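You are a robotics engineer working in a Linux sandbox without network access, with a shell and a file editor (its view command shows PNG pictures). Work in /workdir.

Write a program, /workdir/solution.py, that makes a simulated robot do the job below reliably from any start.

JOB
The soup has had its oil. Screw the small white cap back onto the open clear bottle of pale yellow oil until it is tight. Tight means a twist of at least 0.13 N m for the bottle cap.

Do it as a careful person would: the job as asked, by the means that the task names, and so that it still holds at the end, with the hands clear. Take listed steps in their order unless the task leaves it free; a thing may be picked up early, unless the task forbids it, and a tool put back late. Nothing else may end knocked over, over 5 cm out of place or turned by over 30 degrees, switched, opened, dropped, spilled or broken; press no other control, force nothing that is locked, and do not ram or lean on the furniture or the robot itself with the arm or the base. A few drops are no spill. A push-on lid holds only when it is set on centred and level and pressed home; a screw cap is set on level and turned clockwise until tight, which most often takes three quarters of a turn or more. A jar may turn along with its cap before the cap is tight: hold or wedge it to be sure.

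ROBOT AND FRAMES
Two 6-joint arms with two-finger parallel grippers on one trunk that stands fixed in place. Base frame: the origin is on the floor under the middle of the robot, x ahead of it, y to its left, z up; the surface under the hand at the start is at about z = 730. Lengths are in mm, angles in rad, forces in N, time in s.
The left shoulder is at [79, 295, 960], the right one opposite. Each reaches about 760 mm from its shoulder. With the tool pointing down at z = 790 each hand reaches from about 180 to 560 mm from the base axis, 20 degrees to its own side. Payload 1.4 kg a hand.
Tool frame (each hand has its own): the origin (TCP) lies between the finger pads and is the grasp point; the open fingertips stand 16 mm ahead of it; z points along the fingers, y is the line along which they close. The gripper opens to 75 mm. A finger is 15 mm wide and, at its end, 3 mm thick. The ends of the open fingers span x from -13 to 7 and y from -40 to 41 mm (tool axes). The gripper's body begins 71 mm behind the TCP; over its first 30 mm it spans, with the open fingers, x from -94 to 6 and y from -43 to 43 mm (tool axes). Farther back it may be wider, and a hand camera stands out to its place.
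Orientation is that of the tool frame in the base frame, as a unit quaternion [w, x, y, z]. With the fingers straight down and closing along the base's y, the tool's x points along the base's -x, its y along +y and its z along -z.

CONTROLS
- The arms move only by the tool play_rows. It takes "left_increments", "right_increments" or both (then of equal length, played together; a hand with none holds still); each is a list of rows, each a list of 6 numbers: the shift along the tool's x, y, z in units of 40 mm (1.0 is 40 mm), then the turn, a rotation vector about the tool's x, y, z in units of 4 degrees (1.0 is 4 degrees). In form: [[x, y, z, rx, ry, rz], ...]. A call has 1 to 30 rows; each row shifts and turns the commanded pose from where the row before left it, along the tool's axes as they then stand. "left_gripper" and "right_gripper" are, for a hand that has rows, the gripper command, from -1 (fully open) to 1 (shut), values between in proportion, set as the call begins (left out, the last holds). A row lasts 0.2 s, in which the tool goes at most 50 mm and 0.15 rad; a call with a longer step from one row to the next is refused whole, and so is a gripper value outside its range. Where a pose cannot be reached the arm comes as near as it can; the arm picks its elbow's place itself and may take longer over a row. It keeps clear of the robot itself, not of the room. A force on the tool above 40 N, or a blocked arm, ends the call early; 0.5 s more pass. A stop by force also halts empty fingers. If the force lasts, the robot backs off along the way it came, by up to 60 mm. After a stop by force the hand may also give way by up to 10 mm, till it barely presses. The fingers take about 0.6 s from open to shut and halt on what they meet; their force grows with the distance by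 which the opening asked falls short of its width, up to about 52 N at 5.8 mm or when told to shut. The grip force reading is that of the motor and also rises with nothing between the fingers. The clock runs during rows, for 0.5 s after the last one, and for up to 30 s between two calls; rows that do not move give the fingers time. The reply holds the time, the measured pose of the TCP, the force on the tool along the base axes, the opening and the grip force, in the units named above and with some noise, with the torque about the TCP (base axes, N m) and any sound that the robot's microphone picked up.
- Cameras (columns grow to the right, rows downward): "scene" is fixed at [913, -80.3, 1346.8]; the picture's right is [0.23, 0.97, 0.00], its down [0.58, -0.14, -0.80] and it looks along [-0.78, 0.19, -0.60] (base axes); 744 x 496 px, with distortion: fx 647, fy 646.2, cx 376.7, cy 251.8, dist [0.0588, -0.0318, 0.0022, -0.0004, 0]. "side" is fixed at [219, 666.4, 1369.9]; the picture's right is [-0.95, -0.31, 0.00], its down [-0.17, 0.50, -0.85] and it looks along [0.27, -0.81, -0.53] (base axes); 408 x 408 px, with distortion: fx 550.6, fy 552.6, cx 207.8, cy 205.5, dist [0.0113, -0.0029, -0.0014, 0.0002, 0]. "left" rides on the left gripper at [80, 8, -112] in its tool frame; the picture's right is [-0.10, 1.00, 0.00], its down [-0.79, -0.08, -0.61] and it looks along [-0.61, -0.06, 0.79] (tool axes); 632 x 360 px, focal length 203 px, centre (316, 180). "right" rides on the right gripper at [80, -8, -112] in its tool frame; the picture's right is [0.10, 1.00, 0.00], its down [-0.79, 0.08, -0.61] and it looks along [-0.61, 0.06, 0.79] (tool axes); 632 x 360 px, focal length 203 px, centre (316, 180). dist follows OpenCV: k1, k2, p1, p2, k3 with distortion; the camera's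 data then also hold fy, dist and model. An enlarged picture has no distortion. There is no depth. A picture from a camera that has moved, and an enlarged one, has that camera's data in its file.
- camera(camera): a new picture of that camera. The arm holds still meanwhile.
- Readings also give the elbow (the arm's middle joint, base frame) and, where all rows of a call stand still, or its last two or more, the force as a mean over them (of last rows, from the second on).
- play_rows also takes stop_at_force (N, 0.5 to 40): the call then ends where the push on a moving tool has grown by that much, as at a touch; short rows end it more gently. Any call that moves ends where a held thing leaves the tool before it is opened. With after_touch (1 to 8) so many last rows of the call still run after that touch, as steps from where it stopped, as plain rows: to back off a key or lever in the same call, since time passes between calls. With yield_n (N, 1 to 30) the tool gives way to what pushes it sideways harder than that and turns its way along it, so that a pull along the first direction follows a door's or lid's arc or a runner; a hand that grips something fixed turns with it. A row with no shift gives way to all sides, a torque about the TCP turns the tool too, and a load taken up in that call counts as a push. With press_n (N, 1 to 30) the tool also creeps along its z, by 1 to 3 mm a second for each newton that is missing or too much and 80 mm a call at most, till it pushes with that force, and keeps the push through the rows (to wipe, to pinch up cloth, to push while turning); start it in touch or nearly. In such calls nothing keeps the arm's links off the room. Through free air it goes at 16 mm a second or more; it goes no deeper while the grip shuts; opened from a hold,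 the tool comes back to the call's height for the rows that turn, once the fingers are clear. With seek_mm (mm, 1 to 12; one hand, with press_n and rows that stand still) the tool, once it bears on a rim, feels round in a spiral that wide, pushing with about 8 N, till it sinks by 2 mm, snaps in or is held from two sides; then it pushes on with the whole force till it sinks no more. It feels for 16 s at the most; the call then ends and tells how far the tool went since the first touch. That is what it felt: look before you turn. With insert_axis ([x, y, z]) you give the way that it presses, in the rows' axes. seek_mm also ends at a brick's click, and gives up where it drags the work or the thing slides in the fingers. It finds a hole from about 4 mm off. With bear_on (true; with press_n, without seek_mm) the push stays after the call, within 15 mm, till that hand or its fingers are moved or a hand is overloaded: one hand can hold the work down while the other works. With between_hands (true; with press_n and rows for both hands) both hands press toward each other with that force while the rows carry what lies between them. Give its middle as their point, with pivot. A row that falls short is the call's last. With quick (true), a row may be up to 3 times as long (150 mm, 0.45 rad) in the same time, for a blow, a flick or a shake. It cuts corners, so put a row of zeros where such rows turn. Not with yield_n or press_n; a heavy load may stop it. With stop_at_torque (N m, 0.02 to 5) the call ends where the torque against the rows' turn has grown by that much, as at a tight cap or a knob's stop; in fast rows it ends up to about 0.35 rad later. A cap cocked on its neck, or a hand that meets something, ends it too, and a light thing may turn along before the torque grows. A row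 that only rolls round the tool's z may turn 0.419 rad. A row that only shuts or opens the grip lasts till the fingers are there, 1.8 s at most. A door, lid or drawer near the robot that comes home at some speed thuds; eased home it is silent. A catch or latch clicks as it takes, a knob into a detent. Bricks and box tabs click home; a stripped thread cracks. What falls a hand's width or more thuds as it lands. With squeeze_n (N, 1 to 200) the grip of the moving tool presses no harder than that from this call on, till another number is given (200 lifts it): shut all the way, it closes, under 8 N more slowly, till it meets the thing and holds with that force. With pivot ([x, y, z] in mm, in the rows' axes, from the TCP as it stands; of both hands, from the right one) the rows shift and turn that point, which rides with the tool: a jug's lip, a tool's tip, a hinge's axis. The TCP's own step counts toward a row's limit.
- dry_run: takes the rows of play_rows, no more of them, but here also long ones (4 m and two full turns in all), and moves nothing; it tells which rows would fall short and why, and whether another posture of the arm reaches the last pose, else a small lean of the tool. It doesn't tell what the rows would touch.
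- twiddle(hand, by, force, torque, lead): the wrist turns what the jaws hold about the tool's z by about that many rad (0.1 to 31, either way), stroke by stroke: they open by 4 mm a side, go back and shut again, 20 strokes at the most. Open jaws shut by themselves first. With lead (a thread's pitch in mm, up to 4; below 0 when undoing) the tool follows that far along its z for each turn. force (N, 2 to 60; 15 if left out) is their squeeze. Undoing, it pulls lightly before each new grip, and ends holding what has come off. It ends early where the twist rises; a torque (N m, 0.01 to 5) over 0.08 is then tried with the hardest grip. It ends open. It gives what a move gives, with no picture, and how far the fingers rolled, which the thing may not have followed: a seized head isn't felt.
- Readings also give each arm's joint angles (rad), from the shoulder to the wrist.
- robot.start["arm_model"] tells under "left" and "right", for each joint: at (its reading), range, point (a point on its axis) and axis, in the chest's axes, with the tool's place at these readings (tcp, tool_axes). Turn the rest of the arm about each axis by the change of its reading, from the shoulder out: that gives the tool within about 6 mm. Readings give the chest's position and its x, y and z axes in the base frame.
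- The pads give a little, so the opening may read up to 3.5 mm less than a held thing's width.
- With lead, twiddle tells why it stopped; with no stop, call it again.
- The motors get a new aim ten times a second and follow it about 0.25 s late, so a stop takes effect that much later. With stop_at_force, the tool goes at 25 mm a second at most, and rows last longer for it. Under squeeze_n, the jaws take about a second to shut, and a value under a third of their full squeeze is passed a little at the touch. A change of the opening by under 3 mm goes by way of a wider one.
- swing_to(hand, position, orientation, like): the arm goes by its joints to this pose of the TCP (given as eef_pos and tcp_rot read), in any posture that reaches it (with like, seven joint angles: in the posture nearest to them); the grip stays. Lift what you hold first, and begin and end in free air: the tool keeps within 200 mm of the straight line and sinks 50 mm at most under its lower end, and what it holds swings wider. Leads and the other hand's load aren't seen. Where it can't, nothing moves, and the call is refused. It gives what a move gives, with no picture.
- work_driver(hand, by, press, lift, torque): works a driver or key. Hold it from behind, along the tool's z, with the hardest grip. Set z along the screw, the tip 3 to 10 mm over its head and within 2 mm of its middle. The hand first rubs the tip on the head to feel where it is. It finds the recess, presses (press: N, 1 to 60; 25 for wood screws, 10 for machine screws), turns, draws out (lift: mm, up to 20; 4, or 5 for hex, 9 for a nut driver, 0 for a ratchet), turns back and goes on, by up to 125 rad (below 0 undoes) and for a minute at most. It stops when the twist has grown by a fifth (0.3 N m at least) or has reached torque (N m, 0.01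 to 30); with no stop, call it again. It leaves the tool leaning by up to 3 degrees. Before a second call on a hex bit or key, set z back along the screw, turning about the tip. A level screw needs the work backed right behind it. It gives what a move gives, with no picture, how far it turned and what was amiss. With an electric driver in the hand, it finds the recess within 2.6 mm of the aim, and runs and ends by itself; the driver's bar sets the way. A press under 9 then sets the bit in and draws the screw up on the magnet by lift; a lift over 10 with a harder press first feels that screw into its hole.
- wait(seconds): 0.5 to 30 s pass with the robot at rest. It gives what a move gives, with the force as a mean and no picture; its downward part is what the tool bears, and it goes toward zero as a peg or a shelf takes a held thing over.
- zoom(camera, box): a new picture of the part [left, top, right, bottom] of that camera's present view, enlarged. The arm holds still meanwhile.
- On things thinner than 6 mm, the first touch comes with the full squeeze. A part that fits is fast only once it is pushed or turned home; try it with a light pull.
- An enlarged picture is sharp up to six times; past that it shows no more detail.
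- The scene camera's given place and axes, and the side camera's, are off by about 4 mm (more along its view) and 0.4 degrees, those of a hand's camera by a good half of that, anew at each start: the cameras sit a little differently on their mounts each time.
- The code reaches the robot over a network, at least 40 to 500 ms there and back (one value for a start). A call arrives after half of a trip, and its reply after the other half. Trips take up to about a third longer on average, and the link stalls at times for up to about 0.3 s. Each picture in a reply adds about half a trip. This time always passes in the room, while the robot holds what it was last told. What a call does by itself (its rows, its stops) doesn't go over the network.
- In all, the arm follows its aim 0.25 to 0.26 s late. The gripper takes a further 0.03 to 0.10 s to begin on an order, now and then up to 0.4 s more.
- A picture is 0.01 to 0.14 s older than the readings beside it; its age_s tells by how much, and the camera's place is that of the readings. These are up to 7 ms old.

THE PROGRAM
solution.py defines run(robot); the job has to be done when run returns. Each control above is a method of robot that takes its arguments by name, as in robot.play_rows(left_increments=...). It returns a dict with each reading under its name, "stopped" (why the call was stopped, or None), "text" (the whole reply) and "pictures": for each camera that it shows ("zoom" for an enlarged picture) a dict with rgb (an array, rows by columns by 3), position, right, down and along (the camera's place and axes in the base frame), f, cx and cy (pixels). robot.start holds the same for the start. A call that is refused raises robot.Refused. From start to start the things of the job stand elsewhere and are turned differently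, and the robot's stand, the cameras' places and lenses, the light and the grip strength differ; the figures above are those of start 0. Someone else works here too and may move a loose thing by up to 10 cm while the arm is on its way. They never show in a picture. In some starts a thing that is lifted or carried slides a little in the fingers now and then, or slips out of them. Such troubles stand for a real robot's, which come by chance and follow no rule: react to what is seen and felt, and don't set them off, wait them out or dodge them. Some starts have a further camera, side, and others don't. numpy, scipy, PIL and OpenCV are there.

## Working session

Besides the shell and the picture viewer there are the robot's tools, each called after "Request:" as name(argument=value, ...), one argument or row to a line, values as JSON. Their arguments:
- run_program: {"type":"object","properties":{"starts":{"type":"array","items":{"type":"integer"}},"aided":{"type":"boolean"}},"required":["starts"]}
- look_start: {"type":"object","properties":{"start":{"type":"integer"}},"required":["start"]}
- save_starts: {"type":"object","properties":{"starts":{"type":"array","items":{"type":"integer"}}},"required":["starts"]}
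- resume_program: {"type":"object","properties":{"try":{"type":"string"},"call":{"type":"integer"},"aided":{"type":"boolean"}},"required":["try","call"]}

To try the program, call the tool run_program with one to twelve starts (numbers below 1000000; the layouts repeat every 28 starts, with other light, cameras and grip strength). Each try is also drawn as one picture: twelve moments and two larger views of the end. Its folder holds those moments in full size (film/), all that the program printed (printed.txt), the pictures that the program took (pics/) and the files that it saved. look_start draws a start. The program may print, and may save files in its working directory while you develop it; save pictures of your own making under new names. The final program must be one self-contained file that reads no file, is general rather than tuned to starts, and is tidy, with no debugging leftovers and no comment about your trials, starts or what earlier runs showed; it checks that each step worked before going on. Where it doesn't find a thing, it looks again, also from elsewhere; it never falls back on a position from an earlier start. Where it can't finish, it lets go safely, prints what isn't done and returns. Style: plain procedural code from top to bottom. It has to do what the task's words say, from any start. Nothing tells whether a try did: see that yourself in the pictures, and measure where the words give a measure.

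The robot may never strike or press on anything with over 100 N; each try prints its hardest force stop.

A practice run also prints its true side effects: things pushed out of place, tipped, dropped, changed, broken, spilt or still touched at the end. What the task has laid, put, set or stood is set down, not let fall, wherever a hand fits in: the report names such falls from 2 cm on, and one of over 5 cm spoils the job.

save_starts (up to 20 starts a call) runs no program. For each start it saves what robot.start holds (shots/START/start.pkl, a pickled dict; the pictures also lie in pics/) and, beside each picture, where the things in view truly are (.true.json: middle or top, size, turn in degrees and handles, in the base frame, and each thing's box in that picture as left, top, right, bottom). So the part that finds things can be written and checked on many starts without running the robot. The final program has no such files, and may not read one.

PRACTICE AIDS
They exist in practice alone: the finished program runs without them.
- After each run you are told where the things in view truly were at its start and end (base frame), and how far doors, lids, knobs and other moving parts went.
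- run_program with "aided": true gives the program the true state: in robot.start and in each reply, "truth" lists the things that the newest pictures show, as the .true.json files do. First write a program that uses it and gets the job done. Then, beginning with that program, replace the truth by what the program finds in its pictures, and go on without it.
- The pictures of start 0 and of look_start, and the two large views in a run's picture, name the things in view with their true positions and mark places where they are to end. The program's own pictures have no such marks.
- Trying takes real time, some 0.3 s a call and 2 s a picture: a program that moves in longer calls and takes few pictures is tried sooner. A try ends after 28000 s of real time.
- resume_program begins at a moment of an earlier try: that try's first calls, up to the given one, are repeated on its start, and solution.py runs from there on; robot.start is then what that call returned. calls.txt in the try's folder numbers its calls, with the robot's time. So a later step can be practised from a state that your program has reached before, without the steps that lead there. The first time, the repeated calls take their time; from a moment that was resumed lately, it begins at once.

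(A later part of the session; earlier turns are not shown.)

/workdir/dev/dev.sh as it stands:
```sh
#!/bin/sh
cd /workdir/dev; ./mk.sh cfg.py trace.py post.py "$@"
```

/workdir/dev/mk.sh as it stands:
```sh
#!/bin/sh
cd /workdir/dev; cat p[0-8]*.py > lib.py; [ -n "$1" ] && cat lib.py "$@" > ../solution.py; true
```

```bash
cd /workdir/dev; cat p4*.py p5*.py p6*.py
```

```text
# ---------------------------------------------------------------- moving

SAFE_HEIGHT = TABLE + 200
OPEN = 75.0
# How far a joint's command must lead it before its friction lets it move.
SLACK = np.array([4, 15, 8, 5, 5, 5]) * 1e-3
STIFFNESS = np.array([80, 80, 80, 10, 10, 10]) * 1e3  # N mm per rad


def renew_aim(world, arm):
    """Commands the pose at which the hand stands, so that its aim is known; tells whether that worked."""
    try:
        reply = world["robot"].swing_to(hand=arm["hand"], **arm["stand"])
    except world["robot"].Refused:
        return False
    arm["aim"] = arm["read"]
    note_reading(arm, reply)
    return True


def play(world, arm, aims, **options):
    """Plays one row for each aim (a pose as the motors read it)."""
    for first in range(0, len(aims), 30):
        chain = np.array([arm["aim"], *aims[first:first + 30]])
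        steps = np.linalg.inv(chain[:-1]) @ chain[1:]
        rows = np.c_[steps[:, :3, 3] / 40, rotvec(steps[:, :3, :3]) / (4 * DEG)]
        reply = world["robot"].play_rows(**{arm["hand"] + "_increments": rows.tolist()}, **options)
        for hand in ("left", "right"):
            note_reading(world[hand], reply)
        arm["aim"] = chain[-1]
        if reply["stopped"] or "out of reach" in reply["text"]:
            arm["aim"], arm["aim in doubt"] = aim_for(arm, arm["q"]), True
            renew_aim(world, arm)
            return dict(reply, stopped=reply["stopped"] or "out of reach")
    return reply


def steps_to(start, goal, shift, turn):
    step = gap(start, goal)
    count = int(np.ceil(max(np.linalg.norm(step[:3]) / shift, np.linalg.norm(step[3:]) / turn, 1)))
    return [nudged(start, step * k / count) for k in range(1, count + 1)]


def sag(arm, q):
    """How far each joint gives under the upward force that the hand is to bear."""
    pose, points, axes = linkage(arm, q)
    return np.cross(axes, pose[:3, 3] - points)[:, 2] * arm["bears"] / STIFFNESS


def aim_for(arm, q, lead=0):
    return forward(arm, q + sag(arm, q) + lead)


def present_lead(arm):
    return inverse(arm, arm["aim"], arm["q"])[0] - arm["q"] - sag(arm, arm["q"])


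def steer(world, arm, path, free=True, **options):
    """Takes the joints through these readings, each led by its slack.  A free move must not be stopped."""
    aims, q, lead = [arm["aim"]], arm["q"], present_lead(arm)
    for next_q in path:
        lead, q = np.clip(lead + 4 * (next_q - q), -0.9 * SLACK, 0.9 * SLACK), next_q
        aims += steps_to(aims[-1], aim_for(arm, q, lead), 48, 0.145)
    reply = play(world, arm, aims[1:], **options)
    if free and reply["stopped"]:
        raise Trouble(f"the {arm['hand']} hand was stopped on its way: {reply['stopped']}")
    return reply


def joint_path(arm, poses):
    path = [arm["q"]]
    for pose in poses:
        q, short = joints_for(arm, pose, path[-1])
        if short > 1:
            raise Trouble(f"the {arm['hand']} hand cannot reach {pose[:3, 3].round()}")
        path.append(q)
    return path[1:]


def move(world, arm, *goals, shift=25.0, turn=0.11, **options):
    """Straight lines through true poses."""
    poses = [true_pose(arm)]
    for goal in goals:
        poses += steps_to(poses[-1], goal, shift, turn)
    return steer(world, arm, joint_path(arm, poses[1:]), **options)


def settle(world, arm, goal, within=1.4):
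    """Works the joints' friction off until the tool is truly at goal, asking less with each try."""
    for allowed in within + np.linspace(0, 1, 14) ** 2 * 4:
        left = gap(true_pose(arm), goal)
        if np.linalg.norm(left[:3]) < allowed and np.linalg.norm(left[3:]) < 0.015 * allowed:
            return
        miss = joint_path(arm, [goal])[0] - arm["q"]
        way, lead = np.sign(miss), present_lead(arm)
        lead = np.where(np.abs(miss) > 0.0012, way * np.maximum(0.6 * SLACK, way * lead) + 0.8 * miss, 0.7 * lead)
        play(world, arm, steps_to(arm["aim"], aim_for(arm, arm["q"], np.clip(lead, -0.05, 0.05)), 4, 0.1))
    raise Trouble(f"something keeps the {arm['hand']} hand from its place")


def raised(pose, height):
    return frame(pose[:3, 3] + height * UP, pose[:3, :3])


def reachable(arm, pose, spare=0.04):
    """Whether the arm reaches the pose with that much of each joint's range to spare.

    The elbow stays well bent: near full stretch the joints' friction reads as a large force."""
    q, short = joints_for(arm, pose, arm["at"])
    within = np.abs(q - arm["range"].mean(1)) < np.ptp(arm["range"], axis=1) / 2 - spare
    return short < 1 and within.all() and q[2] > 0.78 + spare


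def leaned(arm, pose):
    """The pose, with the fingers leaned away from the shoulder as far as it takes to reach it."""
    axis = np.cross(pose[:3, 3] - arm["points"][0], UP)
    for lean in np.arange(0, 60, 3) * DEG:
        trial = frame(pose[:3, 3], rot(axis * lean / np.linalg.norm(axis)) @ pose[:3, :3])
        if reachable(arm, trial):
            return trial
    raise Trouble(f"the {arm['hand']} hand cannot reach {pose[:3, 3].round()}")


def way_up(arm, pose):
    """Poses straight above pose, up to where the whole hand is over everything on the table."""
    rise = SAFE_HEIGHT - apply(pose, hand_parts(arm, OPEN))[..., 2].min()
    if rise < 8:
        return []
    return [leaned(arm, raised(pose, height)) for height in np.linspace(0, rise, int(rise / 35) + 2)[1:]]


def rise(world, arm):
    way = way_up(arm, true_pose(arm))
    if way:
        move(world, arm, *way)
    if arm["aim in doubt"]:
        arm["aim in doubt"] = not renew_aim(world, arm)


def go_to(world, arm, pose):
    """Straight up, across by the joints, and straight down to pose, leaning where the reach calls for it."""
    rise(world, arm)
    way = [*way_up(arm, pose)[::-1], leaned(arm, pose)]
    q = joints_for(arm, way[0], arm["at"])[0]
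    steer(world, arm, np.linspace(arm["q"], q, int(np.abs(q - arm["q"]).max() / 0.09) + 2)[1:])
    if len(way) > 1:
        move(world, arm, *way[1:])


def grip(world, arm, opening, squeeze=200):
    """Sets the jaws' opening in mm and waits till they stand still, with the arm relaxed where it is."""
    options = {arm["hand"] + "_gripper": 1 - 2 * opening / OPEN, "squeeze_n": squeeze}
    aims = steps_to(arm["aim"], aim_for(arm, arm["q"]), 40, 0.14)
    play(world, arm, aims + aims[-1:] * 3, **options)
    before = np.inf
    while abs(arm["width"] - opening) > 2 and abs(arm["width"] - before) > 0.6:
        before = arm["width"]
        play(world, arm, [arm["aim"]])
    return arm["width"]


# ---------------------------------------------------------------- measuring the cap and the mouth

CAP_RADIUS, CAP_TOP_RADIUS = 13.0, 12.9
RIM_HEIGHT = 14.8
MOUTH_RADIUS = 9.15
BOTTLE_HEIGHT, BOTTLE_RADIUS = 145.0, 22.0


def circle(pose, radii, count=72):
    """Points round the pose's z axis: one row for each direction, one column for each radius."""
    angles = np.arange(count) * 2 * np.pi / count
    directions = np.c_[np.cos(angles), np.sin(angles), np.zeros(count)]
    return apply(pose, directions[:, None] * np.reshape(radii, (1, -1, 1)))


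def dark_line(profiles):
    """How much darker each place of the radial profiles (0.1 mm apart) is than both its sides."""
    light = cv2.blur(np.log(profiles.mean(2) + 15), (7, 1))
    return np.minimum(np.roll(light, 13, 1), np.roll(light, -13, 1)) * 0.5 \
        + 0.25 * (np.roll(light, 13, 1) + np.roll(light, -13, 1)) - light


def tint(logs):
    """Blue over green, which shadows leave alone: lower on the cap's top than on the cloth."""
    return logs[..., 2] - logs[..., 1]


def end_of_top(profiles):
    """How sharply the tint rises at each place of the radial profiles from the lowest before it."""
    blue = cv2.blur(tint(np.log(profiles + 15)), (3, 3))
    lowest = np.minimum.accumulate(cv2.blur(blue, (9, 1)), axis=1)
    return cv2.filter2D(np.clip(blue - lowest, 0, 0.08), -1, np.r_[[-1.0] * 7, 0, [1.0] * 7][None] / 7)


def fit_circle(view, pose, radius, response, least, freedom):
    """Fits a circle of known radius to a picture, beginning at pose.

    freedom is how far each of the six nudges may go.  Returns the pose and the share of the
    circle that the picture bears out."""
    first, offsets = pose, np.arange(-45, 46) * 0.1
    image, share = blur(view["rgb"].astype(np.float32), 0.7), 0.0
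    for window in (3.0, 2.0, 1.2, 0.8):
        points = circle(pose, radius + offsets)
        profiles, seen = sample(view, image, points)
        score = blur_along(response(profiles)) * (np.abs(offsets) <= window)
        best, good = score.argmax(1), (score.max(1) > least) & seen.all(1)
        if good.sum() < 12:
            return first, 0.0
        found = project(view, points[np.arange(len(best)), best])[good]
        outward = (project(view, points[:, -1]) - project(view, points[:, 0]))[good] / 9
        along = np.gradient(project(view, points[:, 45]), axis=0)[good]
        normal = np.c_[along[:, 1], -along[:, 0]]
        normal /= (normal * outward).sum(1, keepdims=True)

        def misses(trial):
            return ((found - project(view, circle(trial, [radius])[good, 0])) * normal).sum(1)

        for _ in range(5):
            miss = misses(pose)
            slope = np.array([(miss - misses(nudged(pose, step))) / step.sum()
                              for step in np.diag([0.2] * 3 + [0.01] * 3)]).T
            weight = 5 / np.sqrt(1 + (miss / (0.2 * window)) ** 2) ** 2
            rows = np.vstack([slope * weight[:, None], np.diag(1 / np.array(freedom))])
            pose = nudged(pose, np.linalg.lstsq(rows, np.r_[miss * weight, gap(pose, first) / freedom], rcond=None)[0])
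        share = (np.abs(misses(pose)) < 0.35).sum() / len(best)
    return pose, share


def blur_along(score):
    return cv2.blur(score.astype(np.float32), (3, 1))


def ring_search(view, centre, reach, radius, measure):
    """The level place within reach of centre where measure, given the picture laid level, is best."""
    offsets = np.arange(-reach - radius - 4, reach + radius + 4, 0.4)
    points = grid(centre[0] + offsets, centre[1] + offsets, centre[2])
    flat, seen = sample(view, view["rgb"].astype(np.float32), points)
    score = np.where(seen & (np.linalg.norm(points - centre, axis=2) < reach), measure(np.log(flat + 15)), -1)
    return points[np.unravel_index(score.argmax(), score.shape)].astype(float), score.max()


def band(inner, outer, cell=0.4, angle=0.0, width=np.pi):
    """A kernel that takes the mean over a ring, or over a sector of it."""
    x, y = np.mgrid[-int(outer / cell):int(outer / cell) + 1, -int(outer / cell):int(outer / cell) + 1] * cell
    inside = (np.hypot(x, y) >= inner) & (np.hypot(x, y) <= outer) & (np.abs(wrap(np.arctan2(y, x) - angle)) <= width)
    return (inside / inside.sum()).astype(np.float32)


def mouth_measure(flat, cell=0.4):
    """High where a ring of the mouth's size is darker than both its sides, all round."""
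    light, score = flat.mean(2), 0
    for angle in np.arange(8) * np.pi / 4:
        inner, ring, outer = (cv2.filter2D(light, -1, band(MOUTH_RADIUS + a, MOUTH_RADIUS + b, cell, angle, np.pi / 8))
                              for a, b in ((-3.6, -1.7), (-0.7, 0.7), (1.7, 3.6)))
        score = score + np.clip(np.minimum(inner, outer) - ring, -0.1, 0.2) / 8
    return score


def cap_measure(flat, cell=0.4):
    """High where the edge of an even disc of the cap's size is less blue than what lies round it."""
    blue, inside = blur(tint(flat), 0.4 / cell), band(0, CAP_TOP_RADIUS - 3, cell)
    mean = cv2.filter2D(blue, -1, inside)
    score = -np.sqrt(np.maximum(cv2.filter2D(blur(blue, 0.7 / cell) ** 2, -1, inside) - mean ** 2, 0))
    for angle in np.arange(8) * np.pi / 4:
        edge, outer = (cv2.filter2D(blue, -1, band(CAP_TOP_RADIUS + a, CAP_TOP_RADIUS + b, cell, angle, np.pi / 8))
                       for a, b in ((-2, -0.4), (0.5, 3)))
        score = score + np.clip(outer - edge, -0.05, 0.07) / 8
    return score


def measure_mouth(view, guess, reach, height_freedom):
    centre, _ = ring_search(view, guess, reach, MOUTH_RADIUS, mouth_measure)
    pose, share = fit_circle(view, frame(centre), MOUTH_RADIUS, dark_line, 0.15, [9, 9, height_freedom, .02, .02, .01])
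    return pose[:3, 3], share


def measure_cap(view, guess, reach, height_freedom):
    fits = [fit_circle(view, frame(ring_search(view, guess, within, CAP_TOP_RADIUS, cap_measure)[0]), CAP_TOP_RADIUS,
                       end_of_top, 0.015, [9, 9, height_freedom, .02, .02, .01]) for within in (reach, 3)]
    pose, share = max(fits, key=lambda fit: fit[1])
    return pose[:3, 3], share
# ---------------------------------------------------------------- the table and what stands on it

MAP_CELL = 5.0
MAP = grid(np.arange(100, 800, MAP_CELL), np.arange(-400, 650, MAP_CELL), TABLE)
PLACES = grid(np.arange(200, 780, 1.0), np.arange(-300, 560, 1.0), TABLE)
TALLEST = 160
TRAY_HEIGHT = 20
SOUP_HEIGHT = 100


def balanced(view):
    """The picture's log colours, zero at the white of the cloth."""
    logs = np.log(blur(view["rgb"].astype(np.float32), 0.7) + 15)
    table, seen = sample(view, logs, MAP[40:110, 30:140])
    table = table[seen] if seen.any() else logs.reshape(-1, 3)
    return logs - np.median(table[table[:, 1] >= np.percentile(table[:, 1], 70)], axis=0)


def disc(radius):
    return cv2.getStructuringElement(cv2.MORPH_ELLIPSE, (2 * int(radius) + 1,) * 2)


def pale(logs):
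    return (logs[..., 1] > -0.9) & (logs[..., 1] - logs[..., 2] < 0.1)


def bare_cloth(view):
    """Where, on the CLOTH grid, the picture shows nothing but the flowered cloth."""
    logs, seen = sample(view, balanced(view), CLOTH)
    red, green, blue = logs.transpose(2, 0, 1)
    likely = seen & (green > -1.25) & (green - blue < 0.12)
    flowers = (likely & (np.minimum(red - green, 2 * (blue - green)) > 0.08)).astype(np.uint8)
    flowers = cv2.morphologyEx(flowers, cv2.MORPH_OPEN, disc(1))
    return cv2.morphologyEx(flowers, cv2.MORPH_CLOSE, disc(24 / CELL), borderValue=0) & likely


def largest(mask):
    labels = cv2.connectedComponents(mask.astype(np.uint8))[1]
    return mask & (labels == np.bincount(labels[mask], minlength=1).argmax())


def map_table(views):
    """How high the things on each cell of MAP may be, and which cells belong to the table.

    Nothing reaches above a line of sight that ends on bare cloth.  The largest covered area is
    the tray, on which only what is coloured in every picture stands tall."""
    heights = np.arange(0, TALLEST, 5.0)[:, None, None]
    voxels = (MAP + heights[..., None] * UP).reshape(-1, MAP.shape[1], 3)
    shape, over_cloth, over_pale, coloured = (len(heights), *MAP.shape[:2]), False, 0, 0
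    for view in views:
        eye, logs = view["pose"][:3, 3], balanced(view)
        ends = eye + (voxels - eye) * (eye[2] - TABLE) / np.maximum(eye[2] - voxels[..., 2:], 1)
        cells = ((ends - CLOTH[0, 0]) / CELL).astype(np.float32)
        over_cloth |= cv2.remap(bare_cloth(view), cells[..., 1], cells[..., 0], cv2.INTER_NEAREST) > 0
        white, seen = sample(view, cv2.erode(pale(logs).astype(np.float32), disc(1)), voxels)
        over_pale += seen & (white > 0.5)
        coloured += seen & (sample(view, logs[..., 0], voxels)[0] > -1.2)
    over_cloth = over_cloth.reshape(shape)
    cloth = cv2.morphologyEx(over_cloth[0].astype(np.uint8), cv2.MORPH_OPEN, disc(2))
    cloth &= largest(cv2.dilate(cloth, disc(5)) > 0)
    table = cv2.fillConvexPoly(np.zeros_like(cloth), cv2.convexHull(cv2.findNonZero(cloth)), 1) > 0
    tops = np.where(over_cloth, heights, TALLEST).min(0) * (cv2.erode(table.astype(np.uint8), disc(3)) > 0)
    covered = cv2.morphologyEx((tops > 0).astype(np.uint8), cv2.MORPH_OPEN, disc(3)) > 0
    tray = cv2.dilate(largest(covered).astype(np.uint8), disc(2)) > 0
    tops = np.where(tray, TRAY_HEIGHT * (tops > 0), tops) * covered
    over_pale, possible = over_pale.reshape(shape), (coloured >= 3).reshape(shape) & ~over_cloth
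    solid = possible & (over_pale == 0)
    # A reflection on the soup is pale in one picture only.
    for k in range(int(SOUP_HEIGHT / 5) + 1):
        solid[k] |= cv2.morphologyEx((possible[k] & (over_pale[k] < 2)).astype(np.uint8), cv2.MORPH_OPEN, disc(14)) > 0
    footing = table & (cv2.dilate(covered.astype(np.uint8), disc(30 / MAP_CELL)) > 0)
    tall = cv2.morphologyEx((solid * (heights + 10)).max(0) * footing, cv2.MORPH_OPEN, disc(1))
    return np.maximum(tops, tall).astype(np.float32), table


def best_places(score, places, count, apart):
    found = []
    for _ in range(count):
        best = np.unravel_index(score.argmax(), score.shape)
        found.append(places[best].astype(float))
        score = np.where(np.linalg.norm(places - places[best], axis=2) < apart, -np.inf, score)
    return found


def likely_mouths(views, height):
    """Places of the mouth, best first: a dark ring at the bottle's height, with yellow oil under it."""
    places, total = PLACES + height * UP, 0
    for view in views:
        logs = balanced(view)
        yellow = np.clip((logs[..., :2].min(2) - logs[..., 2] - 0.1) / 0.2, 0, 1) * (logs[..., 1] > -1.3)
        oil = np.mean([sample(view, yellow.astype(np.float32), PLACES + up * UP)[0] for up in (25, 50, 70)], 0)
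        flat, seen = sample(view, np.log(view["rgb"].astype(np.float32) + 15), places)
        ring = cv2.dilate(mouth_measure(flat, 1.0), disc(4))
        total = total + seen * (np.clip(ring - 0.03, 0, 1) + 0.04 * np.minimum(blur(oil, 4), 0.5))
    return best_places(blur(total, 2), places, 4, 30)


def likely_caps(views, height):
    """Places of the cap's rim, best first."""
    places, total = PLACES + height * UP, 0
    for view in views:
        flat, seen = sample(view, balanced(view), places)
        middle = blur(flat, 4)
        white = seen & (middle[..., 1] > -0.7) & (tint(middle) > -0.25)
        total = total + cv2.dilate(np.clip(cap_measure(flat, 1.0), 0, 1) * white, disc(3))
    return best_places(blur(total, 2), places, 4, 30)


def without_robot(world, view):
    """The view with both arms, as they stand now, painted black."""
    rgb, parts = view["rgb"].copy(), []
    for arm in (world["left"], world["right"]):
        joints = linkage(arm, arm["q"])[1][1:4, None] + np.mgrid[-50:50:3j, -50:50:3j, -50:50:3j].reshape(3, -1).T
        parts += [*apply(true_pose(arm), hand_parts(arm, arm["width"])), joints[:2], joints[1:]]
    for part in parts:
        ahead = rays_to(view["pose"], part.reshape(-1, 3))[:, 2] > 15
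        if ahead.any():
            outline = cv2.convexHull(project(view, part.reshape(-1, 3)[ahead]).astype(np.int32))
            cv2.fillConvexPoly(rgb, outline, (0, 0, 0))
            cv2.polylines(rgb, [outline], True, (0, 0, 0), 7)
    return dict(view, rgb=rgb)
```

```bash
cd /workdir/dev; cat p7*.py; sed -n 1,230p p8*.py
```

```text
# ---------------------------------------------------------------- planning

# How the left hand takes each thing: the point taken, as a height under the thing's measured top
# and as a place in the tool frame; the jaws' opening; their squeeze; the widths that show it is held.
CAP = {"name": "cap", "depth": 5.5, "in_hand": np.array([1.0, 0, 11]), "opening": 46, "squeeze": 22,
       "widths": (22.5, 27.5), "radius": CAP_RADIUS, "weight": 0.0, "sight": "cap"}
OPEN_BOTTLE = {"name": "bottle", "depth": 18, "in_hand": np.zeros(3), "opening": 56, "squeeze": 45,
               "widths": (17, 24), "radius": BOTTLE_RADIUS, "weight": 1.2, "sight": "mouth"}
CAPPED_BOTTLE = dict(OPEN_BOTTLE, depth=9, widths=(21, 27.5), sight="capped")
TILTS = np.array([0, 12, 24, 32, 40, 47]) * DEG


def column(top, radius):
    """Points that fill the top of an upright cylinder."""
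    return circle(frame(top), np.linspace(0, radius, 8), 32).reshape(-1, 3)


def clearances(world, *things):
    """The distance from every place over MAP to the mapped things and to these, given as points."""
    tops = world["tops"].copy()
    for points in things:
        added = np.zeros_like(tops)
        cells = np.clip(np.round((points[:, :2] - MAP[0, 0, :2]) / MAP_CELL), 0, np.array(tops.shape) - 1).astype(int)
        np.maximum.at(added, tuple(cells.T), points[:, 2] - TABLE)
        tops = np.maximum(tops, cv2.morphologyEx(added, cv2.MORPH_CLOSE, disc(2)))
    solid = (np.arange(0, 300, MAP_CELL)[:, None, None] <= tops) & (tops > 0)
    distance = ndimage.distance_transform_edt(~solid) - ndimage.distance_transform_edt(solid)
    return MAP_CELL * distance.transpose(1, 2, 0)


def room(field, points):
    cells = (np.reshape(points, (-1, 3)) - MAP[0, 0]) / MAP_CELL
    return ndimage.map_coordinates(field, cells.T, order=1, mode="nearest").min()


def azimuth(arm, point):
    return np.arctan2(*(point - arm["points"][0])[1::-1])


def grasp_pose(thing, top, axes):
    return frame(top - thing["depth"] * UP - axes @ thing["in_hand"], axes)


def plan_grasp(world, field, thing, route, tilts):
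    """The left tool's axes that take a thing's top along the route with most room, and that room."""
    arm, best, most = world["left"], (None, -np.inf), -np.inf
    hand = hand_parts(arm, thing["opening"])
    for tilt in tilts:
        for turn in sorted(np.arange(-100, 101, 10) * DEG, key=abs):
            axes = tool_axes(azimuth(arm, route[0]) + turn, tilt)
            poses, cost = [grasp_pose(thing, top, axes) for top in route], 6 * tilt + abs(turn)
            if 20 - cost > most:
                space = min(20, *(room(field, apply(pose, hand)) for pose in poses))
                if space - cost > most and all(reachable(arm, pose, 0.06) for pose in poses):
                    best, most = (axes, space), space - cost
    return best


def plan_carry(world, field, thing, top, target):
    """How to carry a thing low over the table: the tool's axes, the lift, and the room left."""
    for lift in (18, 38):
        route = np.linspace(top, target, int(np.linalg.norm(target - top) / 15) + 3)
        feet = [column(np.r_[point[:2], TABLE + lift], thing["radius"]) for point in route]
        space = room(field, feet) - min(room(field, feet[0]) - 10, 0) * (lift > 18)
        if space >= 8:
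            stations = [top, *np.linspace(top, target, 4) + lift * UP, target]
            axes, space = plan_grasp(world, field, thing, stations, TILTS)
            return axes, lift, space
    return None, 0, -np.inf


def hold_pose(mouth, heading):
    """The right hand lies almost level round the bottle's body, its camera just over the table."""
    return frame(mouth - 61 * UP - 9 * level(heading), tool_axes(heading, 77 * DEG))


def plan_hold(world, field, mouth, least):
    """The right hand's heading, and the left hand's first and last heading in a stroke; or None."""
    left, right, best, most = world["left"], world["right"], None, -np.inf
    hand, turnable = hand_parts(right, OPEN), None
    for heading in np.arange(10, 111, 5) * DEG:
        pose = hold_pose(mouth, heading)
        space = room(field, apply(pose, hand))
        wrist_clear = mouth[0] - 275 * np.cos(heading) - 35 * np.sin(heading) > 210
        if space < least or not wrist_clear or not reachable(right, pose):
            continue
        if turnable is None:
            turnable = [turn for turn in azimuth(left, mouth) + np.arange(0, 120, 5) * DEG
                        if reachable(left, frame(mouth + 24 * UP, tool_axes(turn, 0)), 0.05)]
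        stroke = [turn for turn in turnable if -50 * DEG < turn - heading < 22 * DEG]
        if len(stroke) > 8 and min(space, 25) + len(stroke) > most:
            best, most = {"heading": heading, "stroke": (stroke[-1], stroke[0])}, min(space, 25) + len(stroke)
    return best


def free_places(world, field, top, reach):
    """Where else on bare cloth, within reach of the left shoulder, a thing's top could be; nearest first."""
    inside = cv2.erode(world["table"].astype(np.uint8), disc(50 / MAP_CELL)) > 0
    near = np.linalg.norm((MAP - world["left"]["points"][0])[..., :2], axis=2) < reach
    places = MAP[::4, ::4][(inside & near & (field[..., 1] > 50))[::4, ::4]].astype(float)
    places[:, 2] = top[2]
    return places[np.argsort(np.linalg.norm(places - top, axis=1))][:60]


# ---------------------------------------------------------------- finding the bottle and the cap

PARKED = {"left": frame([370, 310, 990], tool_axes(-10 * DEG, 0)), "right": frame([330, -340, 1000], tool_axes(0, 0))}
LOOKOUTS = [frame(place, tool_axes(heading * DEG, tilt * DEG)) for place, heading, tilt in (
    ([480, 200, 970], 30, 10), ([410, 70, 990], -60, 0), ([560, 60, 990], -20, 20),
    ([480, -30, 1000], -40, 20), ([340, 160, 1000], -70, 15), ([560, 260, 990], 0, 20))]
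# For each thing to be seen: its name, how it is searched for and measured, its height over the
# table, the least share of its circle that must show, and the first lookout.
SIGHTS = {"cap": ("cap", likely_caps, measure_cap, RIM_HEIGHT, 0.5, 0),
          "mouth": ("open bottle", likely_mouths, measure_mouth, BOTTLE_HEIGHT, 0.45, 1),
          "capped": ("closed bottle", likely_caps, measure_cap, BOTTLE_HEIGHT + 3, 0.4, 1)}


def fixed_views(world):
    return [without_robot(world, look(world, name)) for name in world["cameras"][:-2]]


def locate(world, sight, guess, reach=20, view=None):
    """The bottle's mouth or the cap's rim near guess, by the left camera; None if it is not there."""
    _, _, measure, height, least, _ = SIGHTS[sight]
    guess = np.r_[guess[:2], TABLE + height]
    point, share = measure(close_up(world, view or look(world, "left"), guess, reach + 30), guess, reach, 0.7)
    # A circle just where it is expected may show a little less.
    return point if share >= least or (share >= 0.34 and np.linalg.norm(point - guess) < 4) else None


def find(world, sight, views):
    """Searches the whole table, from one lookout after another; adds the pictures to views."""
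    name, likely, _, height, _, first = SIGHTS[sight]
    for pose in LOOKOUTS[first:] + LOOKOUTS[:first]:
        go_to(world, world["left"], pose)
        view = look(world, "left")
        views.append(without_robot(world, view))
        for guess in likely(views[-5:], height)[:3]:
            point = locate(world, sight, guess, 15, view)
            if point is not None:
                return point
    raise Trouble(f"the {name} is nowhere to be seen")


def look_round(world):
    """Finds the bottle and the cap, and maps everything else."""
    views = world.pop("first views", [])
    for pose in (frame([390, -130, 990], tool_axes(80 * DEG, 0)), PARKED["right"]):
        go_to(world, world["right"], pose)
        views.append(without_robot(world, look(world, "right")))
    views += fixed_views(world)
    world["cap"] = find(world, "cap", views)
    world["mouth"] = find(world, "mouth", views)
    world["tops"], world["table"] = map_table(views)
    for top, radius in ((world["mouth"], 36), (world["cap"], 28)):
        world["tops"][np.linalg.norm((MAP - top)[..., :2], axis=2) < radius] = 0


def look_down(world, top, heading):
    go_to(world, world["left"], frame(top + 72 * UP, tool_axes(heading, 0)))
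    return look(world, "left")


def confirm_mouth(world, heading, reach):
    mouth = locate(world, "mouth", world["mouth"], 20, look_down(world, world["mouth"], heading))
    if mouth is None or np.linalg.norm(mouth - world["mouth"]) > reach:
        raise Trouble("the bottle is not where it was")
    world["mouth"] = mouth


# ---------------------------------------------------------------- taking and carrying

def still_held(world, thing):
    return thing["widths"][0] < world["left"]["width"] < thing["widths"][1]


def close_on(world, thing, pose):
    """Shuts the left hand at pose; where it has drifted meanwhile, it takes a new grip."""
    arm = world["left"]
    for last in (False, False, True):
        settle(world, arm, pose)
        if thing is not CAP:
            grip(world, arm, 0, 10)
        grip(world, arm, 0, thing["squeeze"])
        if not still_held(world, thing):
            raise Trouble(f"the left hand missed the {thing['name']}")
        drift = (np.linalg.inv(pose) @ true_pose(arm))[:3, 3]
        if last or np.all(np.abs(drift) < [3.5, 6, 2.8]):
            return
        grip(world, arm, thing["opening"])


def take(world, thing, top, axes):
    """Takes a thing with the left hand, after a last look from close by; returns its top."""
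    arm = world["left"]
    grip(world, arm, thing["opening"])
    go_to(world, arm, raised(grasp_pose(thing, top, axes), 48))
    view = look(world, "left")
    # Seen aslant, the cap on the bottle has no cloth behind it to show its edge.
    if thing is not CAPPED_BOTTLE:
        top = locate(world, thing["sight"], top, 20, view)
    if top is None:
        raise Trouble(f"the {thing['name']} is not where it was")
    pose = grasp_pose(thing, top, axes)
    move(world, arm, leaned(arm, raised(pose, 30)), raised(pose, 8), shift=10)
    move(world, arm, pose, shift=4)
    close_on(world, thing, pose)
    world["load"] = {"thing": thing, "from": true_pose(arm), "lift": 0}
    return top


def carry(world, goal, lift):
    """Carries the left hand's load level and low to goal, sets it down and lets go."""
    arm, load = world["left"], world["load"]
    load["lift"], arm["bears"] = lift, load["thing"]["weight"]
    over = frame(np.r_[true_pose(arm)[:2, 3], goal[2, 3] + lift], goal[:3, :3])
    move(world, arm, over, shift=8)
    settle(world, arm, over, 4)
    move(world, arm, raised(goal, lift), shift=14)
    set_down(world, goal)


def set_down(world, goal):
    arm = world["left"]
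    move(world, arm, raised(goal, 2), shift=5, free=False)
    arm["bears"] = 0.0
    for depth in (2, 6, 10):
        move(world, arm, raised(goal, -depth), shift=3, free=False)
        if true_pose(arm)[2, 3] < goal[2, 3] + 1.5:
            break
    thing = world.pop("load")["thing"]
    held = still_held(world, thing)
    grip(world, arm, thing["opening"])
    if not held:
        raise Trouble(f"the {thing['name']} slipped out of the fingers")


def shift_thing(world, thing, top, target, axes, lift):
    top = take(world, thing, top, axes)
    if thing is OPEN_BOTTLE:
        world.setdefault("home", top)
    carry(world, frame(np.r_[(target - top)[:2], 0]) @ world["load"]["from"], lift)


def free_left_hand(world):
    """Puts a load that is still held back where it came from, opens the hand and lifts it."""
    arm, load = world["left"], world.get("load")
    if load and still_held(world, load["thing"]):
        if load["lift"]:
            carry(world, load["from"], load["lift"])
        else:
            go_to(world, arm, raised(load["from"], 14))
            set_down(world, load["from"])
    world.pop("load", None)
    arm["bears"] = 0.0
    if arm["width"] < 39:
        grip(world, arm, CAP["opening"])
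    rise(world, arm)


def free_both_hands(world):
    right = world["right"]
    go_to(world, world["left"], PARKED["left"])
    world.pop("stroke", None)
    if right["width"] < OPEN - 5:
        grip(world, right, OPEN - 25)
        grip(world, right, OPEN)
    rise(world, right)


# ---------------------------------------------------------------- making room and holding the bottle

def bring_bottle_near(world):
    """Stands the bottle where both hands can work on it; returns the plan for holding it."""
    mouth = world["mouth"]
    plan = plan_hold(world, clearances(world), mouth, 10)
    if plan:
        return plan
    field = clearances(world, column(world["cap"], CAP_RADIUS))
    for place in free_places(world, field, mouth, 435):
        plan = np.linalg.norm((place - world["cap"])[:2]) > 110 and plan_hold(world, field, place, 20)
        if plan:
            axes, lift, space = plan_carry(world, field, OPEN_BOTTLE, mouth, place)
            if space > -8:
                shift_thing(world, OPEN_BOTTLE, mouth, place, axes, lift)
                world["mouth"] = place
                return plan
    raise Trouble("there is no place where both hands reach the bottle")


def beside_holder(world, pose):
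    """The clearances with the bottle, and the right hand at pose, as further obstacles."""
    holder = apply(pose, hand_parts(world["right"], OPEN)).reshape(-1, 3)
    return clearances(world, column(world["mouth"], BOTTLE_RADIUS), holder)


def bring_cap_near(world, plan):
    """Lays the cap where the left hand can take it from straight above while the bottle is held."""
    cap, later = world["cap"], beside_holder(world, hold_pose(world["mouth"], plan["heading"]))
    if plan_grasp(world, later, CAP, [cap], [0])[1] > 12:
        return
    field = clearances(world, column(world["mouth"], BOTTLE_RADIUS))
    for place in free_places(world, later, cap, 470):
        if plan_grasp(world, later, CAP, [place], [0])[1] > 18:
            axes, lift, space = plan_carry(world, field, CAP, cap, place)
            if space > 2:
                shift_thing(world, CAP, cap, place, axes, lift)
                world["cap"] = place
                return
    raise Trouble("the left hand has no room to take the cap")


def bottle_picture(world):
    """The scene camera's log picture of the bottle's body; not a number where the robot hides it."""
    view = without_robot(world, look(world, "scene"))
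    across, down = np.meshgrid(np.arange(-18, 18.0), np.arange(45, 140.0))
    points = world["mouth"] + across[..., None] * view["pose"][:3, 0] - down[..., None] * UP
    logs = np.where(view["rgb"].any(2, keepdims=True), np.log(view["rgb"].astype(np.float32) + 15), np.nan)
    return sample(view, logs, points)[0].ravel()


def likeness(one, other):
    shown = np.isfinite(one + other)
    return np.corrcoef(one[shown], other[shown])[0, 1] if shown.mean() > 0.15 else 1.0


def hold_bottle(world, plan):
    left, right, heading = world["left"], world["right"], plan["heading"]
    confirm_mouth(world, azimuth(left, world["mouth"]), 10)
    before, pose = bottle_picture(world), hold_pose(world["mouth"], heading)
    go_to(world, left, PARKED["left"])
    go_to(world, right, frame(pose[:3, 3] + 150 * UP - 40 * level(heading), tool_axes(heading, 45 * DEG)))
    look(world, "right")
    for height in (180, 90):
```

```bash
cd /workdir/dev; sed -n 231,445p p8*.py; cat cfg.py trace.py post.py sum.py
```

```text
        move(world, right, raised(pose, height))
        if likeness(bottle_picture(world), before) < 0.6:
            raise Trouble("the bottle is not where it was")
    move(world, right, raised(pose, 12), shift=15)
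    move(world, right, pose, shift=5)
    settle(world, right, pose, 2)
    grip(world, right, 0, 10)
    grip(world, right, 0)
    check_holder(world)
    confirm_mouth(world, plan["stroke"][0], 20)
    world.update(stroke=plan["stroke"], turned=0.0)


def check_holder(world):
    if not 30 < world["right"]["width"] < 46:
        raise Trouble("the right hand does not hold the bottle")


# ---------------------------------------------------------------- putting the cap on

def fetch_cap(world):
    axes, space = plan_grasp(world, beside_holder(world, true_pose(world["right"])), CAP, [world["cap"]], [0])
    if space < 3:
        raise Trouble("the left hand has no room to take the cap")
    world["cap"] = take(world, CAP, world["cap"], axes)
    world["cap as load"] = world["load"]


def cap_in_hand(world, view, expected):
    """The middle of the cap's rim in the left tool's frame."""
    arm = world["left"]
    if not still_held(world, CAP):
        raise Trouble("the cap slipped out of the fingers")
    guess = apply(true_pose(arm), expected)
    point, share = measure_cap(close_up(world, view, guess, 30), guess, 6, 1.0)
    rim = apply(np.linalg.inv(true_pose(arm)), point)
    if share < 0.3 or np.any(np.abs(rim - [1, 0, 5.5]) > [6, 4, 5]):
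        raise Trouble("the cap has shifted in the fingers")
    return rim


def try_on_neck(world, rim, heading):
    """Lowers the held cap at places round the measured mouth; tells whether it sank over the neck."""
    arm, axes, mouth = world["left"], tool_axes(heading, 0), world["mouth"] + RIM_HEIGHT * UP
    drift, depths = np.zeros(3), []
    for count in range(12):
        # A touch lower than expected means that the camera judged its distance short.
        ahead = np.clip(0.65 * (min(depths, default=0.7) - 0.7), -2.5, 2.5) * level(heading)
        target = mouth + ahead + 0.75 * np.sqrt(max(count - 1, 0)) * level(2.4 * count)
        touching = frame(target - drift - axes @ rim, axes)
        if count == 0:
            move(world, arm, raised(touching, 8), shift=8)
            settle(world, arm, raised(touching, 8), 1.2)
        move(world, arm, raised(touching, 5), raised(touching, -7), shift=2.5)
        miss = apply(true_pose(arm), rim) - target
        drift[:2] += 0.7 * miss[:2]
        depths.append(-miss[2])
        if depths[-1] > 3:
            move(world, arm, raised(touching, -18), shift=2.5)
            if (target - apply(true_pose(arm), rim))[2] > 7.5:
                return still_held(world, CAP)
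    return False


def seat_cap(world):
    """Sets the cap level on the neck; returns where its rim then is."""
    arm, axes = world["left"], tool_axes(world["stroke"][0], 0)
    rim = apply(np.linalg.inv(true_pose(arm)), world["cap"]) * [1, 0, 1]
    for _ in range(3):
        go_to(world, arm, frame(world["mouth"] + 56 * UP - axes @ rim, axes))
        view = look(world, "left")
        rim = cap_in_hand(world, view, rim)
        mouth = locate(world, "mouth", world["mouth"], 8, view)
        if mouth is not None:
            world["mouth"] = mouth
        if try_on_neck(world, rim, world["stroke"][0]):
            del world["load"]
            return apply(true_pose(arm), rim)
    raise Trouble("the cap does not go onto the neck")


def turn_cap(world, rim, start, angle):
    """Turns the left hand from start, clockwise about the cap."""
    pose = frame(rim) @ frame(0, rot(-angle * UP)) @ frame(-rim) @ start
    return move(world, world["left"], pose, turn=0.06, free=False)


def regrip(world, rim, heading):
    arm, pose = world["left"], grasp_pose(CAP, rim - 2 * UP, tool_axes(heading, 0))
    grip(world, arm, 40)
    move(world, arm, pose, shift=10)
    settle(world, arm, pose, 2)


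def tighten(world, rim):
    """Turns the cap, stroke by stroke and pushing lightly, till it is tight.

    The wrist's own friction is what it feels while the cap runs free; only the rest counts as twist."""
    arm, (first, last) = world["left"], world["stroke"]
    strained, step = 0.0, 16 * DEG
    friction = world.setdefault("friction", [0.08])
    for _ in range(16):
        grip(world, arm, 0, 28)
        if not still_held(world, CAP):
            raise Trouble("the cap is not between the fingers")
        check_holder(world)
        start, angle, arm["bears"] = true_pose(arm), 0.0, -3.0
        while angle < first - last - 0.01:
            step = min(step, first - last - angle)
            angle, world["turned"] = angle + step, world["turned"] + step
            reply = turn_cap(world, rim, start, angle)
            if reply["stopped"]:
                break
            felt = reply["left_moment"][2]
            twist = felt - np.clip(np.median(friction[:12]), 0.05, 0.2)
            friction.append(felt)
            strained = strained + step if twist > 0.17 else 0.0
            if twist > TIGHT or strained > 50 * DEG:
                arm["bears"] = 0.0
                grip(world, arm, 40)
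                return
            step = (3 if twist > 0.08 else 8 if world["turned"] > 150 * DEG else 16) * DEG
        arm["bears"] = 0.0
        regrip(world, rim, first)
    raise Trouble("the cap turns and turns without getting tight")


def unscrew(world, rim):
    """Turns the cap back by more than it has been turned on; it is then the left hand's load again."""
    arm, (first, last) = world["left"], world["stroke"]
    for _ in range(int((world["turned"] + 30 * DEG) / (first - last)) + 1):
        regrip(world, rim, last)
        grip(world, arm, 0, 28)
        turn_cap(world, rim, true_pose(arm), last - first)
    world["load"] = world["cap as load"]


def cap_on_bottle(world):
    """Where the cap's rim is, if it covers the mouth of the held bottle; else None."""
    view = look_down(world, world["mouth"], world["stroke"][0])
    if locate(world, "mouth", world["mouth"], 12, view) is not None:
        return None
    rim = locate(world, "capped", world["mouth"], 6, view)
    return np.r_[(world["mouth"] if rim is None else rim)[:2], world["mouth"][2] + 4]


# ---------------------------------------------------------------- the job

TIGHT = 0.28  # N m: about twice the least twist that counts as tight
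LEAST_TURN = 160 * DEG


def close_bottle(world):
    rim = cap_on_bottle(world) if "stroke" in world else None
    if rim is None:
        free_both_hands(world)
        look_round(world)
        plan = bring_bottle_near(world)
        bring_cap_near(world, plan)
        hold_bottle(world, plan)
        fetch_cap(world)
        rim = seat_cap(world)
    else:
        regrip(world, rim, world["stroke"][0])
    tighten(world, rim)
    if world["turned"] < LEAST_TURN and "unscrewed" not in world:
        world["unscrewed"] = True
        unscrew(world, rim)
        raise Trouble("the cap binds too soon, so it may be cocked")
    top = cap_on_bottle(world)
    if top is None:
        raise Trouble("the cap is not on the bottle")
    world.update(top=top, closed=True)


def put_bottle_back(world):
    thing = CAPPED_BOTTLE if "closed" in world else OPEN_BOTTLE
    free_both_hands(world)
    go_to(world, world["right"], PARKED["right"])
    top = world.pop("top", None)
    if top is not None:
        top = locate(world, thing["sight"], top, 20, look_down(world, top, azimuth(world["left"], top)))
    if top is None:
        top = find(world, thing["sight"], fixed_views(world))
    home = np.r_[world["home"][:2], top[2]]
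    if np.linalg.norm(home - top) > 25:
        axes, lift, _ = plan_carry(world, clearances(world), thing, top, home)
        if axes is None:
            raise Trouble("there is no way to carry the bottle back")
        shift_thing(world, thing, top, home, axes, lift)


def insist(world, step, tries):
    """Does a step, beginning anew with an empty left hand after each trouble; tells whether it got done."""
    for _ in range(tries):
        try:
            free_left_hand(world)
            step(world)
            return True
        except (Trouble, world["robot"].Refused, cv2.error, ValueError) as trouble:
            print("Trouble:", trouble)
    return False


def run(robot):
    world = make_world(robot)
    world["first views"] = [without_robot(world, view) for view in world["views"]]
    if insist(world, close_bottle, 5):
        print("The cap is on and tight.")
    else:
        print("Not done: the cap is not tight on the bottle.")
    if "home" in world and not insist(world, put_bottle_back, 3):
        print("Not done: the bottle is not back in its place.")
    if not insist(world, free_both_hands, 3):
        print("Not done: the hands are not clear.")

ENTER = ['close_bottle', 'hold_bottle', 'bring_bottle_near', 'bring_cap_near', 'take', 'carry', 'fetch_cap', 'seat_cap', 'tighten', 'put_bottle_back', 'cap_on_bottle']
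LEAVE = ['plan_carry', 'cap_in_hand', 'try_on_neck']
STASH = ['bring_bottle_near', 'hold_bottle', 'fetch_cap', 'seat_cap', 'tighten', 'put_bottle_back']


import pickle, traceback, time, functools
np.set_printoptions(precision=1, suppress=True, linewidth=220)
LOG = open('log.txt', 'w'); SAVED = []; STATE = {'depth': 0, 'robot': None, 'world': None}
def log(*a): print(' ' * STATE['depth'], *a, file=LOG, flush=True)
def keep(tag, view): SAVED.append((f"{STATE['robot'].n}{tag}", {k: v for k, v in view.items() if k not in ('arm', 'print', 'slope')}))
def brief(x):
    if isinstance(x, np.ndarray) and x.shape == (4, 4): return f'{x[:3, 3]}{brief(x[:3, :3])}'
    if isinstance(x, np.ndarray) and x.shape == (3, 3): return f'<h{np.arctan2(-x[0, 1], x[1, 1]) / DEG:.0f} t{np.arccos(np.clip(-x[2, 2], -1, 1)) / DEG:.0f}>'
    if isinstance(x, np.ndarray): return str(x) if x.size < 8 else '_'
    if isinstance(x, dict): return '' if 'robot' in x else x.get('hand') or x.get('name') or ' '.join(f'{k}={np.array(v) / DEG}' for k, v in x.items())
    if isinstance(x, (tuple, list)): return '(' + ' '.join(brief(y) for y in x[:4]) + ')'
    if isinstance(x, (float, np.floating)): return f'{x:.2f}'
    return str(x)
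class Spy:
    def __init__(self, robot): self.robot, self.start, self.Refused, self.n, self.t = robot, robot.start, robot.Refused, 0, 0
    def __getattr__(self, name):
        def call(**k):
            r = getattr(self.robot, name)(**k); self.n += 1; self.t = r.get('t', self.t); self.last = r
            if name in ('camera', 'zoom'): return r
            extra = [l[:170] for l in r['text'].split('\n') if not l.startswith(('left_', 'right_', 'chest', 't:')) and 'joints allow' not in l]
            if extra: log(f'#{self.n} !!', *extra[:3])
            if STATE.get('loud'): log(f'#{self.n}', brief(true_pose(STATE['world']['left'])), 'F', r['left_force'], 'Mz', r['left_moment'][2], r['right_moment'][2], 'w', r['left_grip_width'], r['right_eef_pos'])
            return r
        return call
def traced(name, enter=False):
    f = globals()[name]
    def g(*a, **k):
        if enter: log(f'#{STATE["robot"].n} t={STATE["robot"].t:.0f} {name}', *[brief(x) for x in a])
        if name in STASH: stash(STATE['world'], name, args=a[1:])
        STATE['depth'] += enter
        try: r = f(*a, **k)
        except Trouble as e:
            STATE['depth'] -= enter
            if not getattr(e, 'told', 0): e.told = 1; log(f'#{STATE["robot"].n} TROUBLE in', name, e)
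            raise
        STATE['depth'] -= enter
        if not enter or r is not None: log(name, *([] if enter else [brief(x) for x in a]), '->', brief(r))
        return r
    globals()[name] = g
def watch(name, after):
    f = globals()[name]
    def g(*a, **k):
        r = f(*a, **k); after(r, *a, **k); return r
    globals()[name] = g
for n in ENTER: traced(n, True)
for n in LEAVE: traced(n)
def _m(tag):
    def after(r, view, guess, *a, **k): keep(tag, dict(view, guess=guess, found=r[0], share=r[1])); log(f'#{STATE["robot"].n} {tag} {guess} -> {r[0] - guess} share {r[1]:.2f}')
    return after
watch('measure_cap', _m('cap')); watch('measure_mouth', _m('mouth'))
SIGHTS = {k: (*v[:2], globals()[v[2].__name__], *v[3:]) for k, v in SIGHTS.items()}
watch('make_world', lambda r, *a: STATE.update(world=r))
watch('map_table', lambda r, views: (SAVED.append(('map', dict(tops=r[0].copy(), table=r[1]))), [keep('over', v) for v in views]))
watch('survey', lambda r, w, n, p: r['matches'] < 40 and len(w['views']) > 1 and log('few matches', n, r['matches']))
watch('grip', lambda r, w, arm, o, s=200: o == 0 and s != 28 and log('grip', arm['hand'], s, '->', r))
watch('settle', lambda r, w, arm, g, within=1.4: np.linalg.norm(gap(true_pose(arm), g)[:3]) > within and log('settle left', gap(true_pose(arm), g)[:3]))
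_run = run
def run(robot):
    STATE['robot'] = Spy(robot); t = time.time()
    try: (globals().get('job') or _run)(STATE['robot'])
    except Exception: log(traceback.format_exc()[-500:]); print('CRASH', traceback.format_exc()[-150:])
    log('end', STATE['robot'].n, STATE['robot'].t, 'real', round(time.time() - t))
    pickle.dump(SAVED, open('views.pkl', 'wb'))
def stash(w, name, **extra):
    pickle.dump(({k: v for k, v in w.items() if k != 'robot'}, extra), open(name + '.pkl', 'wb'))
def unstash(robot, path):
    import glob
    d, extra = pickle.load(open(sorted(glob.glob('/workdir/runs/' + path))[-1], 'rb')); d['robot'] = robot; [d[h].setdefault('aim in doubt', False) for h in ('left', 'right')]; STATE['world'] = d
    return d, extra

_move = move
def move(world, arm, *g, **k):
    r = _move(world, arm, *g, **k)
    if k.get('turn') == 0.06: STATE['st'].append(f"{r['left_moment'][2]*100:.0f}/{-r['right_moment'][2]*100:.0f}")
    if k.get('shift') == 2.5: log('peck', rot(-world['stroke'][0] * UP) @ (apply(true_pose(arm), STATE['rim']) - world['mouth'] - RIM_HEIGHT * UP), 'F', r['left_force'][2])
    if arm['bears'] > 0 and np.linalg.norm(gap(g[-1], true_pose(arm))[:3]) > 5: log('loaded off', gap(g[-1], true_pose(arm))[:3], 'w', arm['width'])
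    return r
_try = try_on_neck
def try_on_neck(w, rim, a): STATE['rim'] = rim; return _try(w, rim, a)
STATE['st'] = []
def _flush(w):
    if STATE['st']:
        l = STATE['robot'].last; log(f'#{STATE["robot"].n} stroke', true_pose(w['left'])[:3, 3] - w['mouth'], 'w', l['left_grip_width'], l['right_grip_width'], *STATE['st']); STATE['st'] = []
_grip = grip
def grip(w, *a): _flush(w); return _grip(w, *a)
watch('likeness', lambda r, *a: r < .9 and log('likeness', r))
watch('tighten', lambda r, w, rim: log('tighten ->', round(w['turned'], 2)))
watch('insist', lambda r, w, step, n: r or log('GAVE UP', step.__name__))
# usage: sum.py runprefix : one line per start
import sys, glob, re
for d in sorted(glob.glob(f'/workdir/runs/{sys.argv[1]}_start*'), key=lambda d: int(d.split('start')[-1])):
    s=int(d.split('start')[-1]); L=open(d+'/log.txt').read().split('\n')
    f=lambda p: [l.strip() for l in L if re.search(p,l)]
    pecks=f('^ *peck'); last=f('stroke \[')
    print(f'== {s} (L{s%28})', 'carries', len(f(r't=\d+ carry')), 'pecks', len(pecks), pecks[-1][5:] if pecks else '', 'turn', [round(float(l.split('->')[1])*57.3) for l in f('tighten ->')], ' '.join(last[-1].split()[-5:]) if last else '', (f('^ end') or [''])[0])
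    for l in f('TROUBLE|!!|GAVE|Error|likeness|loaded off|few matches'): print('    ', l[:170])
    low=[l for l in f('share') if 0.3<float(l.split()[-1])<0.55 or ('cap' in l and float(l.split()[-1])<0.55)]
    for l in low[:4]: print('    low', l)
```

```bash
cd /workdir/dev; ./dev.sh; python3 -c "
import ast; ast.parse(open('/workdir/solution.py').read())
import random; random.seed(4711)
print([28*random.randrange(20,30000)+l for l in (2,7,19,21,25,26,10,22,15,17,0,9)])"
```

```text
[125330, 800499, 450427, 637777, 505537, 26178, 777738, 329274, 315939, 613357, 741048, 711013]
```

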